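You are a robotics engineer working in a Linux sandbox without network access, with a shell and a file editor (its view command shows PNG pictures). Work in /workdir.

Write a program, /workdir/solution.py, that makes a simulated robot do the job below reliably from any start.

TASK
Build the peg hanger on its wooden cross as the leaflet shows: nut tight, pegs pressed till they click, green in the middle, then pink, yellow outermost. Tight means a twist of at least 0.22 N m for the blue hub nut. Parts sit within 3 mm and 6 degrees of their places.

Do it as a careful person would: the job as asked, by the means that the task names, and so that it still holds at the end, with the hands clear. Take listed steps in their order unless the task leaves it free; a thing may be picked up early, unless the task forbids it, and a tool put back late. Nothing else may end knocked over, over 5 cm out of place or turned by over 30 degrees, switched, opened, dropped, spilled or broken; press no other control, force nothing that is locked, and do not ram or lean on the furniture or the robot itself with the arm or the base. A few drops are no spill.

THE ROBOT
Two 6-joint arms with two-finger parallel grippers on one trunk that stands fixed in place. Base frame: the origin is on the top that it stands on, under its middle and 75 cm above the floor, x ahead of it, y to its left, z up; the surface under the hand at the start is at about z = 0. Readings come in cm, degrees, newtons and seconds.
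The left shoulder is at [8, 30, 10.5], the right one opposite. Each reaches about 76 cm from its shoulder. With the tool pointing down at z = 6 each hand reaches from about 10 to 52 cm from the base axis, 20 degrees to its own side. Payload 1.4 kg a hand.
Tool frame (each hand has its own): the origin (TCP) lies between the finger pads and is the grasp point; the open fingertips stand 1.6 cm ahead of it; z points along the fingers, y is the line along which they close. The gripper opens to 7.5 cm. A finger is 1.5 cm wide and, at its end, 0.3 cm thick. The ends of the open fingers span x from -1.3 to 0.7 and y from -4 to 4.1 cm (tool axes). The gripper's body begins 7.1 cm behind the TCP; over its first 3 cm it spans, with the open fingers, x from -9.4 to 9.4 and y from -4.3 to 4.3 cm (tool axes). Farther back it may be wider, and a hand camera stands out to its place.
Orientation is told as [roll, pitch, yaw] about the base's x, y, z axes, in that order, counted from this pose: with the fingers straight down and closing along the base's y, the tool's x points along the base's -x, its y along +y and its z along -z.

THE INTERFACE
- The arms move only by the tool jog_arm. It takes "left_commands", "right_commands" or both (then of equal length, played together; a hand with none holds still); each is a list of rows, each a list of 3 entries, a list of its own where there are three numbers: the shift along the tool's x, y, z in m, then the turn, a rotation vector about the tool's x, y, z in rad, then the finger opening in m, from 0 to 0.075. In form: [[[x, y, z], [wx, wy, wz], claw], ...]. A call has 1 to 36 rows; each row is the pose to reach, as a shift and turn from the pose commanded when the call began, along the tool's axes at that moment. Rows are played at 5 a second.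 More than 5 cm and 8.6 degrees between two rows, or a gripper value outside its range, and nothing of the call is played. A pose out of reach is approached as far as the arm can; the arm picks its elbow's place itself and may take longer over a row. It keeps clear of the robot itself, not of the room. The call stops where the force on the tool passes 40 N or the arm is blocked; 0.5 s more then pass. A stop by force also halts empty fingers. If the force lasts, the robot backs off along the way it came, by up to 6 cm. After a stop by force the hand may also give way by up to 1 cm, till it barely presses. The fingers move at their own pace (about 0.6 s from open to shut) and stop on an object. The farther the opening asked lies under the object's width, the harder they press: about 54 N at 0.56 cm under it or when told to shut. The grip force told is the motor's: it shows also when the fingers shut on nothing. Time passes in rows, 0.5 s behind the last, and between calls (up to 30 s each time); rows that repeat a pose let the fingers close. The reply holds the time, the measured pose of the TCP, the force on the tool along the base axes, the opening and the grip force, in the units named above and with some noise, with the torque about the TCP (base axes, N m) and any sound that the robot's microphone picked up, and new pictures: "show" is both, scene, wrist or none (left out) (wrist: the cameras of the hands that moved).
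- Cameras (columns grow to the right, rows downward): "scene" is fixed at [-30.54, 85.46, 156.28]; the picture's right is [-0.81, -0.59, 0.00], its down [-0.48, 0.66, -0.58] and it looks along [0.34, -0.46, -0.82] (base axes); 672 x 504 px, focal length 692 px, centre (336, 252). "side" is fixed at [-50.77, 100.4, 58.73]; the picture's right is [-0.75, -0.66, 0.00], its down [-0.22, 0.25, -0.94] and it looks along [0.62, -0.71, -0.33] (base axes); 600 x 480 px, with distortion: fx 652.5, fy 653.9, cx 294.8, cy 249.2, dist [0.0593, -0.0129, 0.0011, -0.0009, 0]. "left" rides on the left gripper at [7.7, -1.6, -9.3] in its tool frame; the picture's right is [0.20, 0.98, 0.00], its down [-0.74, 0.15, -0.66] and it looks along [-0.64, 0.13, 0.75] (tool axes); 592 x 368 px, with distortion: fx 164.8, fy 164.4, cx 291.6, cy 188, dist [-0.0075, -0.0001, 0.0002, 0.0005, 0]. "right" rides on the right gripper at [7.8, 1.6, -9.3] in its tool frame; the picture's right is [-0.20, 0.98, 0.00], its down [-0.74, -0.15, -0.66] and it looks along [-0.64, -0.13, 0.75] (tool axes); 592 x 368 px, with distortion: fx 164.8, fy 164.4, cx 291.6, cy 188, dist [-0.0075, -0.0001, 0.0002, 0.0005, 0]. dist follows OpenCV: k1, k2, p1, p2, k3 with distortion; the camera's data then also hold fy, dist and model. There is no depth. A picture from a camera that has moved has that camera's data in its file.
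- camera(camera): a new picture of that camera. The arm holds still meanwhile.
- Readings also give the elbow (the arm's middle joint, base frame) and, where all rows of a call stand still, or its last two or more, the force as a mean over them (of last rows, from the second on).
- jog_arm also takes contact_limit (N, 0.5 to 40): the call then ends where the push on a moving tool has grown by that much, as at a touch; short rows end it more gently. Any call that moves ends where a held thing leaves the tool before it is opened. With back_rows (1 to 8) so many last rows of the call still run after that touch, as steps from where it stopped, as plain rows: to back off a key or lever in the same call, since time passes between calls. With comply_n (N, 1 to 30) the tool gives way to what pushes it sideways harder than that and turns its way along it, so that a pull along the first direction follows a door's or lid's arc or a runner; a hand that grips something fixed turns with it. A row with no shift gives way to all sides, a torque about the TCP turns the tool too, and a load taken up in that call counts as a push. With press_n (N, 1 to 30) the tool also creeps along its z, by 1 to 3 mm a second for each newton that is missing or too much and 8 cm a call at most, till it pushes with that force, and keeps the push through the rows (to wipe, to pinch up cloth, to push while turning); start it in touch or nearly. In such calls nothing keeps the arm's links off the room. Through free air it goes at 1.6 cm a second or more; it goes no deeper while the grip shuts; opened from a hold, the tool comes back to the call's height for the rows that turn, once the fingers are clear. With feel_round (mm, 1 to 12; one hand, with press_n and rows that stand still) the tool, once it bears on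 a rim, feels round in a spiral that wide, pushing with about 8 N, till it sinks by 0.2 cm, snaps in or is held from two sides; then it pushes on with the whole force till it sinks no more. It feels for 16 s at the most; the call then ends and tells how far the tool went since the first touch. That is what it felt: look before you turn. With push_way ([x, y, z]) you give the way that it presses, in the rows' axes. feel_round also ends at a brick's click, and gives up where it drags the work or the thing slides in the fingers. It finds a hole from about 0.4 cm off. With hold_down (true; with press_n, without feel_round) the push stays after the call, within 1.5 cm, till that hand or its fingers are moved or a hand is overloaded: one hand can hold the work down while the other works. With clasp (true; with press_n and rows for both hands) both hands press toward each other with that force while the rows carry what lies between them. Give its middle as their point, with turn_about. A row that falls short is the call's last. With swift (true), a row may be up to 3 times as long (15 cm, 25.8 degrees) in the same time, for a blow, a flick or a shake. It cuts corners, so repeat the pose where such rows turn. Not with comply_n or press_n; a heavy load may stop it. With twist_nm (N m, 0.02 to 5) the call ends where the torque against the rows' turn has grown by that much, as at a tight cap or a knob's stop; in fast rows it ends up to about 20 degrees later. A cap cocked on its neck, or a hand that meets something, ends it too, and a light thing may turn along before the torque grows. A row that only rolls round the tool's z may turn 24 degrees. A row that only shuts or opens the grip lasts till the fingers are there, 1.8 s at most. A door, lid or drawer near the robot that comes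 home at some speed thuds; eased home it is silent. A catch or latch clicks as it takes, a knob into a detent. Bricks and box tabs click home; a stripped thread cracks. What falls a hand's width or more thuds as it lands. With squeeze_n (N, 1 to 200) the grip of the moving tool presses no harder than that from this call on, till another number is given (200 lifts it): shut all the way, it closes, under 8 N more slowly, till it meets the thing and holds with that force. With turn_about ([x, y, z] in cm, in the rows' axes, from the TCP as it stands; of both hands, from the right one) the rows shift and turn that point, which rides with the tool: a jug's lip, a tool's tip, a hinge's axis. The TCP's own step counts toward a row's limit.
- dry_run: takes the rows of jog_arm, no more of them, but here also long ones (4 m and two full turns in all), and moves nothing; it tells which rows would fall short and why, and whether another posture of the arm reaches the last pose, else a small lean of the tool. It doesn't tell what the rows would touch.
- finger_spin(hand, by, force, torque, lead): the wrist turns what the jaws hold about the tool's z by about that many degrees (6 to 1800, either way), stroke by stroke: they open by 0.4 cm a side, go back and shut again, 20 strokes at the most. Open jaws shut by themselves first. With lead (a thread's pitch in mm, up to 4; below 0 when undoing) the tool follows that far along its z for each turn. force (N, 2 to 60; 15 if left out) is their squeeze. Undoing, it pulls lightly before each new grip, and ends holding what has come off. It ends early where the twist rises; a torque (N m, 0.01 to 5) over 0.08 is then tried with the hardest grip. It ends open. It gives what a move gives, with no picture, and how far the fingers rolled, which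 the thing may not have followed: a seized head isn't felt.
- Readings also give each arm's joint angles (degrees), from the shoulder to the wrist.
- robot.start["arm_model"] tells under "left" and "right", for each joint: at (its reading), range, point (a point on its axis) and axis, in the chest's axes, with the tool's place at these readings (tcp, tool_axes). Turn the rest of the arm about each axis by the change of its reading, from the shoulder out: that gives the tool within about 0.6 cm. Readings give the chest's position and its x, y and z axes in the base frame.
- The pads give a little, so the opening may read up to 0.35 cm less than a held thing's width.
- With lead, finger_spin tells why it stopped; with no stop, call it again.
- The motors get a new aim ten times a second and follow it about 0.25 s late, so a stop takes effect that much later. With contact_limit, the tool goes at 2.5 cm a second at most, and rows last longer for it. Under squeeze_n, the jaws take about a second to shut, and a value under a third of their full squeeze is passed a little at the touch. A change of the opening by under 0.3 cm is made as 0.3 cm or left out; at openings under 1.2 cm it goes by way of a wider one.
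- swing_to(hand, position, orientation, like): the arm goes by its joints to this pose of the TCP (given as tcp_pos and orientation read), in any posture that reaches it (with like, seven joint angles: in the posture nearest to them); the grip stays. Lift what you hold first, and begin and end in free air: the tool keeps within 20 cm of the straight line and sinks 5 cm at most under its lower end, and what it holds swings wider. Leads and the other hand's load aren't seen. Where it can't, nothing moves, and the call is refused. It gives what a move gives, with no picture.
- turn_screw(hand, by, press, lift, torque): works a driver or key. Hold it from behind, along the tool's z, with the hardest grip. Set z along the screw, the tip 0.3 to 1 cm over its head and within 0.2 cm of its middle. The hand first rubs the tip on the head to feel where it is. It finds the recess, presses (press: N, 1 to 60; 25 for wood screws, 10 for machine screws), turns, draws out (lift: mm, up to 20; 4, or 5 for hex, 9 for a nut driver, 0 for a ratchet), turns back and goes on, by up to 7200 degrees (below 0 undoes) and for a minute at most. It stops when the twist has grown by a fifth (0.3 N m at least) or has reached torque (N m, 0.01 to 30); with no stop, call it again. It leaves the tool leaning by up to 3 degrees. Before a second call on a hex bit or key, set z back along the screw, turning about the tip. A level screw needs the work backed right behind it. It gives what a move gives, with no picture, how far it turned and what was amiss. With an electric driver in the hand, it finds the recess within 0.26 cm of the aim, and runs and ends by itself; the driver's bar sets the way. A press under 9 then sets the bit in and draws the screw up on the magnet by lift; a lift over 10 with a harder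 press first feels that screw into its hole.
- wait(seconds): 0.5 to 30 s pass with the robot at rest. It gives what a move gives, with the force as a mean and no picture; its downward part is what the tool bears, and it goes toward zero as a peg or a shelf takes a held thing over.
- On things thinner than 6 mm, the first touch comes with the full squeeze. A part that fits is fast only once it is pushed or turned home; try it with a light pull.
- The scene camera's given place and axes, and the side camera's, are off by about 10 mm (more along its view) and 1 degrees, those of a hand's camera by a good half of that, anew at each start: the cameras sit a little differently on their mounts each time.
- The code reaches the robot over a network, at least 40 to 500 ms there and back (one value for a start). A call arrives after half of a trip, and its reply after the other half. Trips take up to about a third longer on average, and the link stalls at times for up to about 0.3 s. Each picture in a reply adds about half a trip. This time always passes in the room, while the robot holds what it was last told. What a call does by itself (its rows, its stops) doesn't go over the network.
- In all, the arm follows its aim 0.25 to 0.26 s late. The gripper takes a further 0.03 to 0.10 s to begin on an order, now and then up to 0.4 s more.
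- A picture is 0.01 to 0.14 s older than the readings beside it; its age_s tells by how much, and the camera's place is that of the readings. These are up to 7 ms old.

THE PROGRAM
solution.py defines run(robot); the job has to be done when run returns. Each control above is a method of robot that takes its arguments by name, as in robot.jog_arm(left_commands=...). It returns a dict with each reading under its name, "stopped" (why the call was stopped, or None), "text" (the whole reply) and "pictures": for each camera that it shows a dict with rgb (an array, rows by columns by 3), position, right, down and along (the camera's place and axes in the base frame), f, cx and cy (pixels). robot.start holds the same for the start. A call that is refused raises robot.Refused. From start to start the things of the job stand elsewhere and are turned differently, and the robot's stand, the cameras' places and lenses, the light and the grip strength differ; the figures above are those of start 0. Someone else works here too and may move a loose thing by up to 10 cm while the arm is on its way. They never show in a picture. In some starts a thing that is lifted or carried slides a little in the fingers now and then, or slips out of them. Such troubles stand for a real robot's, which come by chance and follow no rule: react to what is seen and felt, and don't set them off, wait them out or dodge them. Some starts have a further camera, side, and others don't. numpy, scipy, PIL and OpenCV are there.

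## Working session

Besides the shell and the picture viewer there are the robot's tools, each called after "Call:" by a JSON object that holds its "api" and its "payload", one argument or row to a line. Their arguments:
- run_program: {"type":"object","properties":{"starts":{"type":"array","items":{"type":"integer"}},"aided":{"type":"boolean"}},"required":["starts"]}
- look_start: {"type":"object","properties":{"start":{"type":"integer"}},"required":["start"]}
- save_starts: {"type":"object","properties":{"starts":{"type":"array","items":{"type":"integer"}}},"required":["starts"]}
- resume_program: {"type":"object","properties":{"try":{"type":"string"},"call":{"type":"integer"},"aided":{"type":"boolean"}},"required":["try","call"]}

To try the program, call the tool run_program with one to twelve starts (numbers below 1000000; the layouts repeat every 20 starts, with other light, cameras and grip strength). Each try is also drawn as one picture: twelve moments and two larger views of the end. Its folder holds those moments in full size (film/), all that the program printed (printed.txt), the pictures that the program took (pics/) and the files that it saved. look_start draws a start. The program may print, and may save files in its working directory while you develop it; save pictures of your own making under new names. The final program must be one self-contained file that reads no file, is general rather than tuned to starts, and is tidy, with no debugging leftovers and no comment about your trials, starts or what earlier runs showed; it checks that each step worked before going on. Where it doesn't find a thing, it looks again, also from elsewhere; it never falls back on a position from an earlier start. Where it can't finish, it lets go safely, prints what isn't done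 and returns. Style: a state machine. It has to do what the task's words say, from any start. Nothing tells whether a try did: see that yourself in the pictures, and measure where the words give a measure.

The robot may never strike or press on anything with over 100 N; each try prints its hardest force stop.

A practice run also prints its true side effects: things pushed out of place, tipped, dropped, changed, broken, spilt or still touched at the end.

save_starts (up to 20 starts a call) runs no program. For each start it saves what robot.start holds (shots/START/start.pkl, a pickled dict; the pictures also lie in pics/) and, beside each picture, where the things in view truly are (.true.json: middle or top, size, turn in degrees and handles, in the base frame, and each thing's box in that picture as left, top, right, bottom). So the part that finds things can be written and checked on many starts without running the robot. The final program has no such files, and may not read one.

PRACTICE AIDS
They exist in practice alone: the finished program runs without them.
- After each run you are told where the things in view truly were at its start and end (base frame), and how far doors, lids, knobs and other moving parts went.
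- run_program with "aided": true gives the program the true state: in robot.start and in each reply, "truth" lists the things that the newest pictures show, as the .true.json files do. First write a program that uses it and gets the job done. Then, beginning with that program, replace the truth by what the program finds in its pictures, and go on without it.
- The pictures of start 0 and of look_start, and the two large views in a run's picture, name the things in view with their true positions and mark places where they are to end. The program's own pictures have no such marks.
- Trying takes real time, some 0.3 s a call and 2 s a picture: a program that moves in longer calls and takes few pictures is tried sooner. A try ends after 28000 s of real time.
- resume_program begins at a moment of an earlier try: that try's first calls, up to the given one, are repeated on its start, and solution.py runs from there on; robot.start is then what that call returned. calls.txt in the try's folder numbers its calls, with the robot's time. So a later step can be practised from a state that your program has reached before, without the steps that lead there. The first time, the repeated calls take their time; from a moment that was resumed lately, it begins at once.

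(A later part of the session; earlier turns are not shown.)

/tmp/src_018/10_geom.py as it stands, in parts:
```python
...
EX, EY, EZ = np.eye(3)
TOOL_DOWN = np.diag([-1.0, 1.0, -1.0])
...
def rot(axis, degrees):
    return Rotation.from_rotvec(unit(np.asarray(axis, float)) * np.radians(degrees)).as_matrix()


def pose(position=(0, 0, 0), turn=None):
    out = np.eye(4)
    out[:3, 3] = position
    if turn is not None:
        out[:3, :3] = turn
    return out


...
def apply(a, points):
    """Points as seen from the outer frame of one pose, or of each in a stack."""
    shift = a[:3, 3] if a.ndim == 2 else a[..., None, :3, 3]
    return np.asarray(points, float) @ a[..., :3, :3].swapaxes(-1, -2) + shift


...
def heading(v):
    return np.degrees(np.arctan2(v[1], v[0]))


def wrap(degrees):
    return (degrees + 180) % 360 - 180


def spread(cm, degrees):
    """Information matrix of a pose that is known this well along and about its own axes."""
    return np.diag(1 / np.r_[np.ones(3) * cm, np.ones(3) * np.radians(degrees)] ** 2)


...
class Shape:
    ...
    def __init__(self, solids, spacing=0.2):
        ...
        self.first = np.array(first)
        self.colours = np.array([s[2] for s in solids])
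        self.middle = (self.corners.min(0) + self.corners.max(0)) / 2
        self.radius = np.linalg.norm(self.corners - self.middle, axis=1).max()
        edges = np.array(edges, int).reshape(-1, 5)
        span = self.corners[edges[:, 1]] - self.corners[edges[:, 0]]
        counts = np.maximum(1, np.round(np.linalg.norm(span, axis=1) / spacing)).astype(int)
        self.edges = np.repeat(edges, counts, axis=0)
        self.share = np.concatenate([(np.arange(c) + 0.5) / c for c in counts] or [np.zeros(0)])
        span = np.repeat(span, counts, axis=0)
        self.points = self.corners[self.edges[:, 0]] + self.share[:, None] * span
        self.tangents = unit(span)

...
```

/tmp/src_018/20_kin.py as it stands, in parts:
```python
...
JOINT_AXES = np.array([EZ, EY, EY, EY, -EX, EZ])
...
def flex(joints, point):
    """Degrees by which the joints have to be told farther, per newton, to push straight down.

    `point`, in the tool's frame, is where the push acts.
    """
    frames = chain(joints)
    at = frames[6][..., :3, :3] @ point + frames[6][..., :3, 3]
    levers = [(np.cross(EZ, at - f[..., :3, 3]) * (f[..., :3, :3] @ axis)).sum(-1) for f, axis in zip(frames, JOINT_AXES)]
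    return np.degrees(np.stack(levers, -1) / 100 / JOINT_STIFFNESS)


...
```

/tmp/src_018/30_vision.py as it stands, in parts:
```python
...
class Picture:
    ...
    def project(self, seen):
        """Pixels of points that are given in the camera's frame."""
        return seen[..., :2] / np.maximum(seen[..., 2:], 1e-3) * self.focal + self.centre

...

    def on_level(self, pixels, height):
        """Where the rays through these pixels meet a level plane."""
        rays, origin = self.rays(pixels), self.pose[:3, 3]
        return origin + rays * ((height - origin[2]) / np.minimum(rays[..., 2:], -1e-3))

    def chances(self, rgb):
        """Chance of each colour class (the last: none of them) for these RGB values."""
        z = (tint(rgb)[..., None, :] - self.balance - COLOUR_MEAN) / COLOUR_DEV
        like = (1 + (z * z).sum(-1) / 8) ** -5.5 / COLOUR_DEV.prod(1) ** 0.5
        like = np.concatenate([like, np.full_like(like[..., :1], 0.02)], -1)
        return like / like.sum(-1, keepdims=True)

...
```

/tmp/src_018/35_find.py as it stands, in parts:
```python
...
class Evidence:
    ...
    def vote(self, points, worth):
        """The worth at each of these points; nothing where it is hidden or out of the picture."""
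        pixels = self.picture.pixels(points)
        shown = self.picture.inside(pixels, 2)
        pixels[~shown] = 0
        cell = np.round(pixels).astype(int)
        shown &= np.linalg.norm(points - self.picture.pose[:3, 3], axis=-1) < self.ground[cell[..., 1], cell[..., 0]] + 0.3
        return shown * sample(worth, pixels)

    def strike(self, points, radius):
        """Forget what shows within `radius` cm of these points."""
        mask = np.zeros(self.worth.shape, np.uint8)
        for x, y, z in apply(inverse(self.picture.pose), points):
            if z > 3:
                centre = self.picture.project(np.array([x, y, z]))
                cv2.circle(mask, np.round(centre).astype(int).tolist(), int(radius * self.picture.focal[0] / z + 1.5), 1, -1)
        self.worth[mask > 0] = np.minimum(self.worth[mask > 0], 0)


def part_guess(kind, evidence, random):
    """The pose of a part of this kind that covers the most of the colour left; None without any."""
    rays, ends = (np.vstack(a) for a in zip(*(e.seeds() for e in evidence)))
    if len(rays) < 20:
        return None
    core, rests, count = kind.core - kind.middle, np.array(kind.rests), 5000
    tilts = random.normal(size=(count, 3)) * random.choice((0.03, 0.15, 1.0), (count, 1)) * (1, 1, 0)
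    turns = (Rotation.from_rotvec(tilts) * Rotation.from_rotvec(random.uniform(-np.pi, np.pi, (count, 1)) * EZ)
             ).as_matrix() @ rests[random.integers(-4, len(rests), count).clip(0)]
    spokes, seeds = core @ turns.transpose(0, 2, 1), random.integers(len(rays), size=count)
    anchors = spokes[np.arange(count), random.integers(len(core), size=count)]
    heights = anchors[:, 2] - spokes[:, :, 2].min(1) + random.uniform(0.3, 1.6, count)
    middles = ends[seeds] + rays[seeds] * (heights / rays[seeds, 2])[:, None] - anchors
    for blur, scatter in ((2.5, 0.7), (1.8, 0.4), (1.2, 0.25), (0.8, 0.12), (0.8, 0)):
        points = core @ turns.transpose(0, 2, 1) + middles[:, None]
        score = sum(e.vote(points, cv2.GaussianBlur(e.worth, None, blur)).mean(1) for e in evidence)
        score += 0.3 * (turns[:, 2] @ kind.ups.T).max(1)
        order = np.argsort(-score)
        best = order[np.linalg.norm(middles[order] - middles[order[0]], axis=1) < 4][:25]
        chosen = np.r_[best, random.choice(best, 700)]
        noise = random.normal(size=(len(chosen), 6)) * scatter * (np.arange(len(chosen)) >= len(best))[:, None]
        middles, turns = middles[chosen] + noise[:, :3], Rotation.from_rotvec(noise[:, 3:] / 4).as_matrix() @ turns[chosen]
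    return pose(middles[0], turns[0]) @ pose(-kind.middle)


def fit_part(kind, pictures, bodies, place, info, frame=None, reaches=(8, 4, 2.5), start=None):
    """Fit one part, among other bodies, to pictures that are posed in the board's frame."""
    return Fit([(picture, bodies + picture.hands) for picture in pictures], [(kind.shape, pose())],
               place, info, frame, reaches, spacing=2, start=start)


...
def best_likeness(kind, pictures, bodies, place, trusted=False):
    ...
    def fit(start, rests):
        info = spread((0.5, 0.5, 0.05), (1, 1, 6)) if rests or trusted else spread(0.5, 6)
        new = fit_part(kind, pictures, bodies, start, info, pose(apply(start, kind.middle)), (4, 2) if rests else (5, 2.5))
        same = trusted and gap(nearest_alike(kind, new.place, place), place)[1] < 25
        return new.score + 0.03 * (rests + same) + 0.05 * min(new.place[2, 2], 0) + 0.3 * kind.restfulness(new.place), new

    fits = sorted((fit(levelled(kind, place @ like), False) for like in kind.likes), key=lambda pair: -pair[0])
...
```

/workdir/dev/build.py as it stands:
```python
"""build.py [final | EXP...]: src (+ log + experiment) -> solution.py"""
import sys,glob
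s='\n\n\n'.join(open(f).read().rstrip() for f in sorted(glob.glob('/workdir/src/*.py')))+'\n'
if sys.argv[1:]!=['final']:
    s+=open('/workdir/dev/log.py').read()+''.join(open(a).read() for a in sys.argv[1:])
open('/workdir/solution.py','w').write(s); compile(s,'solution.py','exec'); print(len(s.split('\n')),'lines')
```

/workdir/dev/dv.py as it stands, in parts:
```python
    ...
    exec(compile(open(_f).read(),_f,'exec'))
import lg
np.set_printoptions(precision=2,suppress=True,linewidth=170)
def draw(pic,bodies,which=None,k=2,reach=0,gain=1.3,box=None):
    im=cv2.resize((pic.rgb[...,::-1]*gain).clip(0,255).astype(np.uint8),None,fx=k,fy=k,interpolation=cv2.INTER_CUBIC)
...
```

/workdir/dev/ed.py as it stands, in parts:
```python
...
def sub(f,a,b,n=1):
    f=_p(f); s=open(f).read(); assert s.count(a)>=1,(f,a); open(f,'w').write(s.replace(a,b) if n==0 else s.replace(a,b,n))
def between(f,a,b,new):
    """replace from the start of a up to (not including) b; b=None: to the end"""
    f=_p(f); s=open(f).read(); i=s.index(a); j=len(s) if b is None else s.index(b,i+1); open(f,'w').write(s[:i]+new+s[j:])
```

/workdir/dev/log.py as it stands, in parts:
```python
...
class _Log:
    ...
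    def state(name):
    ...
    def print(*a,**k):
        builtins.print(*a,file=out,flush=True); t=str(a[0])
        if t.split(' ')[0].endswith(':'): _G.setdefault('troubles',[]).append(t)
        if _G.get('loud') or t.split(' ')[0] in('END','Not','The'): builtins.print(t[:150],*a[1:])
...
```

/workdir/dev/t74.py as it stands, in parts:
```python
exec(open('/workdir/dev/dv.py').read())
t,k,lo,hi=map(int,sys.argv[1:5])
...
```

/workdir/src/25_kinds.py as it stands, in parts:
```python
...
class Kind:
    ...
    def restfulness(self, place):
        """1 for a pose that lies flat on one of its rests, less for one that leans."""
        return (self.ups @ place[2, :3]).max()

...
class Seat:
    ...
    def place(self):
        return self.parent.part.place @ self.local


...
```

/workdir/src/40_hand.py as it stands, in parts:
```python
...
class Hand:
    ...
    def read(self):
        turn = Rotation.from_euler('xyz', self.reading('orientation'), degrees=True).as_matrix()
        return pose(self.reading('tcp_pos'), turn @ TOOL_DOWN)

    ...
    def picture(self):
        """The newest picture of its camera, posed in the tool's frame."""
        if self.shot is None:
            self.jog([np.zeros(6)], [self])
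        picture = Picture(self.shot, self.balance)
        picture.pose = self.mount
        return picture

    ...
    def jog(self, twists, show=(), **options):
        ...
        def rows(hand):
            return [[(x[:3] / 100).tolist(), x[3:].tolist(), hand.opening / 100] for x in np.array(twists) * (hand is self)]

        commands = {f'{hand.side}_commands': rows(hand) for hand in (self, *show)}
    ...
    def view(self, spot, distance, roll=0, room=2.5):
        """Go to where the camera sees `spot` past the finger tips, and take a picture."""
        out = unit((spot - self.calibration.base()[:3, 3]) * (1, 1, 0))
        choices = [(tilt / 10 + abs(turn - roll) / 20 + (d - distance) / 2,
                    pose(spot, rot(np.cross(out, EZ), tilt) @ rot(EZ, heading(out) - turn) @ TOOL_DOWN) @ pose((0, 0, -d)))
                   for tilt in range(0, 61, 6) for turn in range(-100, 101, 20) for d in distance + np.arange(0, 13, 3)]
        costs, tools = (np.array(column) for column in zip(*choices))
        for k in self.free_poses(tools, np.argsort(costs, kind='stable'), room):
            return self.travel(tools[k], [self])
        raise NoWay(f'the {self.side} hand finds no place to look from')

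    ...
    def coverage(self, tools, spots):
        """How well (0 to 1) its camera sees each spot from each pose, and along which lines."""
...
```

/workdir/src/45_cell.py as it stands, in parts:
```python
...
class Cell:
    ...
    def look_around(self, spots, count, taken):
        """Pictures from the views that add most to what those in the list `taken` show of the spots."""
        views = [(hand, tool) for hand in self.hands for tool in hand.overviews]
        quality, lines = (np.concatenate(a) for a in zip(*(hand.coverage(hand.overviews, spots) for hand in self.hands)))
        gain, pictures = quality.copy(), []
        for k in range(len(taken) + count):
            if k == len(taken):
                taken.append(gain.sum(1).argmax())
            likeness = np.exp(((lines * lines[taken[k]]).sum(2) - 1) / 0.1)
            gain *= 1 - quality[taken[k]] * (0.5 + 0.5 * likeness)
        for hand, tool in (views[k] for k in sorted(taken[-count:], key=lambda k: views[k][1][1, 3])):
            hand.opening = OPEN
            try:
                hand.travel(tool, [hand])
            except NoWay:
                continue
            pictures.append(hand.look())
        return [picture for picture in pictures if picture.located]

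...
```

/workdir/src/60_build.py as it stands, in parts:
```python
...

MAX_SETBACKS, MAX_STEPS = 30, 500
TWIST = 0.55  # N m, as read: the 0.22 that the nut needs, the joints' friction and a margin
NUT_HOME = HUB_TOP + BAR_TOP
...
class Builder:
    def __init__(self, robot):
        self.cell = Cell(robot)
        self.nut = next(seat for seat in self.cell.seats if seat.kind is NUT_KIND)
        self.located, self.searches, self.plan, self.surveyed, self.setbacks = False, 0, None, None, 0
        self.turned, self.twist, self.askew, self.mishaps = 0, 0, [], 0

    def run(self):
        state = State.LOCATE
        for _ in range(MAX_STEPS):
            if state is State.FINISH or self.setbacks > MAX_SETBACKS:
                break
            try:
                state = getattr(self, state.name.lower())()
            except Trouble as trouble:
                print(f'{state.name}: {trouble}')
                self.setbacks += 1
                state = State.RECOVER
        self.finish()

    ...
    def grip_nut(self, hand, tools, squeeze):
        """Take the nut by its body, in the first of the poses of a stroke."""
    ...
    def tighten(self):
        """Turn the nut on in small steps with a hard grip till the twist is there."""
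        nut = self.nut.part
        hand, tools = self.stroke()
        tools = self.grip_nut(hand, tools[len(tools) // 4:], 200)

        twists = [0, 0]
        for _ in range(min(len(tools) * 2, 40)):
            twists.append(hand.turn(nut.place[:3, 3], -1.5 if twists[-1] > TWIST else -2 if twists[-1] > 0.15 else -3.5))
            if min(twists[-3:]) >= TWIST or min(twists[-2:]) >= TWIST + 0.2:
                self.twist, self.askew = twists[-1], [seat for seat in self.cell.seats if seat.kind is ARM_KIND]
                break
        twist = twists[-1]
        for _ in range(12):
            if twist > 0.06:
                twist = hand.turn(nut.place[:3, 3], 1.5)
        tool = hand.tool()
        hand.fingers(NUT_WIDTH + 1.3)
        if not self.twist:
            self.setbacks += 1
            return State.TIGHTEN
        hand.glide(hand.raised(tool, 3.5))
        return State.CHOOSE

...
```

```bash
cd /workdir; cp -r src /tmp/src_022; python - <<'E'
exec(open('/workdir/dev/ed.py').read())
between('10_geom.py','def wrap(','def spread(','')
sub('dev/dv.py',"import lg\n","import lg\ndef wrap(d): return (d+180)%360-180\n")
between('30_vision.py','    def on_level(','    def chances(','')
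sub('10_geom.py',"        self.share = np.concatenate","        share = np.concatenate")
sub('10_geom.py',"+ self.share[:, None] * span","+ share[:, None] * span")
sub('20_kin.py',"""    levers = [(np.cross(EZ, at - f[..., :3, 3]) * (f[..., :3, :3] @ axis)).sum(-1) for f, axis in zip(frames, JOINT_AXES)]
""","""    levers = [(np.cross(EZ, at - frame[..., :3, 3]) * (frame[..., :3, :3] @ axis)).sum(-1)
              for frame, axis in zip(frames, JOINT_AXES)]
""")
sub('35_find.py',"""        shown &= np.linalg.norm(points - self.picture.pose[:3, 3], axis=-1) < self.ground[cell[..., 1], cell[..., 0]] + 0.3
""","""        distance = np.linalg.norm(points - self.picture.pose[:3, 3], axis=-1)
        shown &= distance < self.ground[cell[..., 1], cell[..., 0]] + 0.3
""")
sub('35_find.py',"""                centre = self.picture.project(np.array([x, y, z]))
                cv2.circle(mask, np.round(centre).astype(int).tolist(), int(radius * self.picture.focal[0] / z + 1.5), 1, -1)
""","""                centre = np.round(self.picture.project(np.array([x, y, z]))).astype(int).tolist()
                cv2.circle(mask, centre, int(radius * self.picture.focal[0] / z + 1.5), 1, -1)
""")
sub('35_find.py',"""        middles, turns = middles[chosen] + noise[:, :3], Rotation.from_rotvec(noise[:, 3:] / 4).as_matrix() @ turns[chosen]
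""","""        middles = middles[chosen] + noise[:, :3]
        turns = Rotation.from_rotvec(noise[:, 3:] / 4).as_matrix() @ turns[chosen]
""")
sub('35_find.py',"""        new = fit_part(kind, pictures, bodies, start, info, pose(apply(start, kind.middle)), (4, 2) if rests else (5, 2.5))
""","""        reaches = (4, 2) if rests else (5, 2.5)
        new = fit_part(kind, pictures, bodies, start, info, pose(apply(start, kind.middle)), reaches)
""")
sub('35_find.py',"""        return new.score + 0.03 * (rests + same) + 0.05 * min(new.place[2, 2], 0) + 0.3 * kind.restfulness(new.place), new
""","""        bonus = 0.03 * (rests + same) + 0.05 * min(new.place[2, 2], 0) + 0.3 * kind.restfulness(new.place)
        return new.score + bonus, new
""")
sub('40_hand.py',"""            return [[(x[:3] / 100).tolist(), x[3:].tolist(), hand.opening / 100] for x in np.array(twists) * (hand is self)]
""","""            own = np.array(twists) * (hand is self)
            return [[(x[:3] / 100).tolist(), x[3:].tolist(), hand.opening / 100] for x in own]
""")
between('40_hand.py',"        choices = [(tilt / 10 + abs(turn - roll)","        costs, tools = (np.array(column)","""        choices = []
        for tilt, turn, more in itertools.product(range(0, 61, 6), range(-100, 101, 20), range(0, 13, 3)):
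            aim = pose(spot, rot(np.cross(out, EZ), tilt) @ rot(EZ, heading(out) - turn) @ TOOL_DOWN)
            choices.append((tilt / 10 + abs(turn - roll) / 20 + more / 2, aim @ pose(-(distance + more) * EZ)))
""")
sub('45_cell.py',"""        quality, lines = (np.concatenate(a) for a in zip(*(hand.coverage(hand.overviews, spots) for hand in self.hands)))
""","""        covered = [hand.coverage(hand.overviews, spots) for hand in self.hands]
        quality, lines = (np.concatenate(column) for column in zip(*covered))
""")
sub('60_build.py',"""NUT_KIND)
        self.located""","""NUT_KIND)
        self.located""")
sub('60_build.py',"""        tools = self.grip_nut(hand, tools[len(tools) // 4:], 200)

        twists = [0, 0]
        for _ in range(min(len(tools) * 2, 40)):
            twists.append(hand.turn(nut.place[:3, 3], -1.5 if twists[-1] > TWIST else -2 if twists[-1] > 0.15 else -3.5))
""","""        tools, twists = self.grip_nut(hand, tools[len(tools) // 4:], 200), [0, 0]
        for _ in range(min(len(tools) * 2, 40)):
            step = 1.5 if twists[-1] > TWIST else 2 if twists[-1] > 0.15 else 3.5
            twists.append(hand.turn(nut.place[:3, 3], -step))
""")
sub('60_build.py',"""            except Trouble as trouble:
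                print(f'{state.name}: {trouble}')""","""            except SETBACKS as trouble:
                print(f'{state.name}: {trouble}')""")
sub('60_build.py',"""            except Trouble as trouble:
                print(f'FINISH""","""            except SETBACKS as trouble:
                print(f'FINISH""")
sub('60_build.py',"MAX_SETBACKS, MAX_STEPS = 30, 500\n","SETBACKS = (Trouble, ValueError)  # the latter from a fit or a plan that has nothing to go on\nMAX_SETBACKS, MAX_STEPS = 30, 500\n")
E
awk 'length>120{print FILENAME":"FNR": "$0}' src/*.py; python dev/build.py; sed -n 1,60p dev/mock.py | cut -c1-220
```

```text
2327 lines
"""kinematic stand-in for the robot: mock.py START (runs solution.py in /tmp/mock)"""
import sys,os,pickle,json,time
exec(compile(open('/workdir/solution.py').read(),'/workdir/solution.py','exec'))
HUBS={0:(35,4),1:(30,9),2:(30,4),3:(35,9),4:(30,-1),5:(35,9),6:(30,-6),7:(35,-1),8:(35,4),9:(30,14),10:(35,4),11:(35,4),12:(35,14),13:(35,14),14:(30,4),15:(30,-6),16:(35,4),17:(35,4),18:(30,-1),19:(35,4)}
OFF={ARM_KIND:(4.75,0,1),NUT_KIND:(0,0,1.5),HUB_KIND:(0,0,5.9)}
class Mock:
    class Refused(Exception): pass
    def __init__(s,k):
        s.start=pickle.load(open(f'/workdir/shots/{k}/start.pkl','rb')); s.hub=pose((*HUBS[k],0)); s.t=0
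        seen={}
        for c in ['scene','left','right']:
            for x in json.load(open(f'/workdir/shots/{k}/pics/000_{c}.true.json'))['things']:
                if 'size' in x: seen[(x['name'],tuple(x['centre']))]=x
        s.parts=[Part(HUB_KIND,pose())]
        for x in seen.values():
            c=np.array(x['centre'])-s.hub[:3,3]; n=x['name']
            if 'arm' in n: s.parts.append(Part(ARM_KIND,pose(c,rot(EZ,x['yaw'])@rot(EX,90*(x['tilt']>60)))@pose((-4.75,0,-1))))
            elif 'nut' in n: s.parts.append(Part(NUT_KIND,pose(c-(0,0,1.5))))
        for (x,y),c in zip(itertools.product((-7.5,-.5,6.5),(-31,-25,-19)),(PINK,YELLOW)*3+(PINK,GREEN,YELLOW)): s.parts.append(Part(PEG_KINDS[c],pose((x,y,1.4),rot(EZ,-90))))
        s.T={};s.w={};s.mount={};s.held={};s.sh={};s.tq=0;s.heard=None
        for c in('left','right'):
            s.T[c]=pose(s.start[c+'_tcp_pos'],Rotation.from_euler('xyz',s.start[c+'_orientation'],degrees=True).as_matrix()@TOOL_DOWN); s.w[c]=7.5
            s.mount[c]=inverse(s.T[c])@Picture(s.start['pictures'][c]).told; s.held[c]=None; s.sh[c]=pose((6,30 if c=='left' else -30,10.5))
        s.cmd=dict(s.T)
        for c in('left','right'): s.start['pictures'][c]=s.pic(c)
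        s.start['truth']=s.truth()
    def truth(s):
        return [dict(name='blue hanger hub' if p.kind is HUB_KIND else 'blue hub nut' if p.kind is NUT_KIND else p.kind.name,size=0,centre=apply(s.hub@p.place,OFF.get(p.kind,(0,0,3.1))).round(2),yaw=round(heading(p.place
    def pic(s,c):
        d=dict(s.start['pictures'][c]); d['dist']=None; p=Picture(d); p.pose=inverse(s.hub)@s.T[c]@s.mount[c]
        B=[(BOARD,pose()),(ROOM,pose())]+[(q.kind.shape,q.place) for q in s.parts]+[(gripper_shape(s.w[h]),inverse(s.hub)@s.T[h]) for h in s.T]
        px=np.stack(np.meshgrid(np.arange(592.),np.arange(368.)),-1).reshape(-1,2)
        col=p.render(B,px)[1]
        m=np.vstack([COLOUR_MEAN,[0.15,-0.2,4.45]]); rgb=np.exp(np.c_[m[:,0],0*m[:,0],m[:,1]]); rgb=rgb/rgb.mean(1,keepdims=True)*np.exp(m[:,2:])-6
        d['rgb']=cv2.GaussianBlur(rgb[col].reshape(368,592,3),None,0.7).clip(0,255).astype(np.uint8); return d
    def reply(s,show=(),text='',stopped=None):
        r={k:v for k,v in s.start.items() if k not in('pictures','arm_model','truth')}; r.update(time=round(s.t,1),text=text,stopped=stopped,pictures={c:s.pic(c) for c in show},truth=s.truth(),heard=s.heard); s.heard=Non
        for c in s.T:
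            r[c+'_tcp_pos']=s.T[c][:3,3].round(2).tolist(); r[c+'_orientation']=Rotation.from_matrix(s.T[c][:3,:3]@TOOL_DOWN).as_euler('xyz',degrees=True).round(1).tolist(); r[c+'_width']=s.w[c]; r[c+'_gripper_force']=54
        return r
    def jog_arm(s,show='none',**kw):
        moved=[]; text=''; stopped=None
        for c in s.T:
            rows=kw.get(c+'_commands')
            if not rows: continue
            moved.append(c); T0=last=s.cmd[c]; assert len(rows)<=36; n=len(rows)
            for d,w,o in rows:
                T=T0@from_twist(np.r_[np.array(d)*100,w]); g=gap(last,T); last=T
                if g[0]>5*(1+2*kw.get('swift',0)) or g[1]>8.6*(1+2*kw.get('swift',0)): raise s.Refused(str(g))
                if leeway(joints_for(inverse(s.sh[c])@T))<-1: text='out of reach'; print('OUT OF REACH',joints_for(inverse(s.sh[c])@T)); break
                s.cmd[c]=T; tool=inverse(s.hub)@T; H=s.held[c]
                if H is not None:
                    q,grip,width=H; P=tool@grip; r=np.hypot(*P[:2,3])
                    if q.kind is NUT_KIND and r<1.5 and P[2,3]<10.5 and q.place[2,3]<10.55:
                        a=wrap(heading(P[:,0])-heading(q.place[:,0])); z=q.place[2,3]+a/360*.2; q.place=pose((0,0,z),rot(EZ,heading(P[:,0]))); s.T[c]=s.hub@q.place@inverse(grip)
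                        s.tq=max(0,(9.4-z)*1800*0.015) if a<0 else 0 if a>0 else s.tq
                        if 'twist_nm' in kw and s.tq>kw['twist_nm']: stopped='the torque grew'; s.cmd[c]=s.T[c]; break
                    else:
                        floor=None if r>13 or P[2,3]<6 or q.place[2,3]<8 else 8.3 if q.kind is ARM_KIND else 10.5 if q.kind is NUT_KIND else 11.5 if r<1.5 else 9.4
                        if floor and P[2,3]<floor-0.01 and (q.kind is not NUT_KIND or r<1.5):
```

```bash
cd /workdir; export OMP_NUM_THREADS=1; sed -i 's/^HUBS=/wrap=lambda d:(d+180)%360-180\nHUBS=/' dev/mock.py; timeout 570 python dev/mock.py 18 2>&1 | tail -5 | cut -c1-300; grep -c . /tmp/mock/trace.txt; tail -3 /tmp/mock/trace.txt | cut -c1-200
```

```text
      yellow peg [ -0.03 -11.79  12.5 ] y89.6 t0.4 | off [0. 0. 0.] y-90 t0 seat [-0.02 -0.05 -0.01] [-0.4  0.2 -0.5]
      yellow peg [11.77 -0.02 12.52] y180.0 t0.5 | off [-0.01 -0.    0.02] y180 t1 seat [-0.04 -0.03  0.02] [-0.1  0.5 -0.1]
      yellow peg [-0.01 11.79 12.51] y89.0 t0.0 | off [-0.01 -0.    0.01] y-90 t0 seat [-0.01 -0.   -0.02] [-0.2  0.1 -1.1]
END t=816 calls=451 cpu=249 rss=294 setbacks=0.3 {}
robot s 815.9999999999991 real 248.56006026268005
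grep: /tmp/mock/trace.txt: No such file or directory
tail: cannot open '/tmp/mock/trace.txt' for reading: No such file or directory
```

```bash
cd /workdir; python dev/build.py; rm -rf /tmp/src_023; cp -r src /tmp/src_023; df -h /workdir | tail -1
```

```text
2327 lines
/dev/vda        252G   14G   68G  18% /
```

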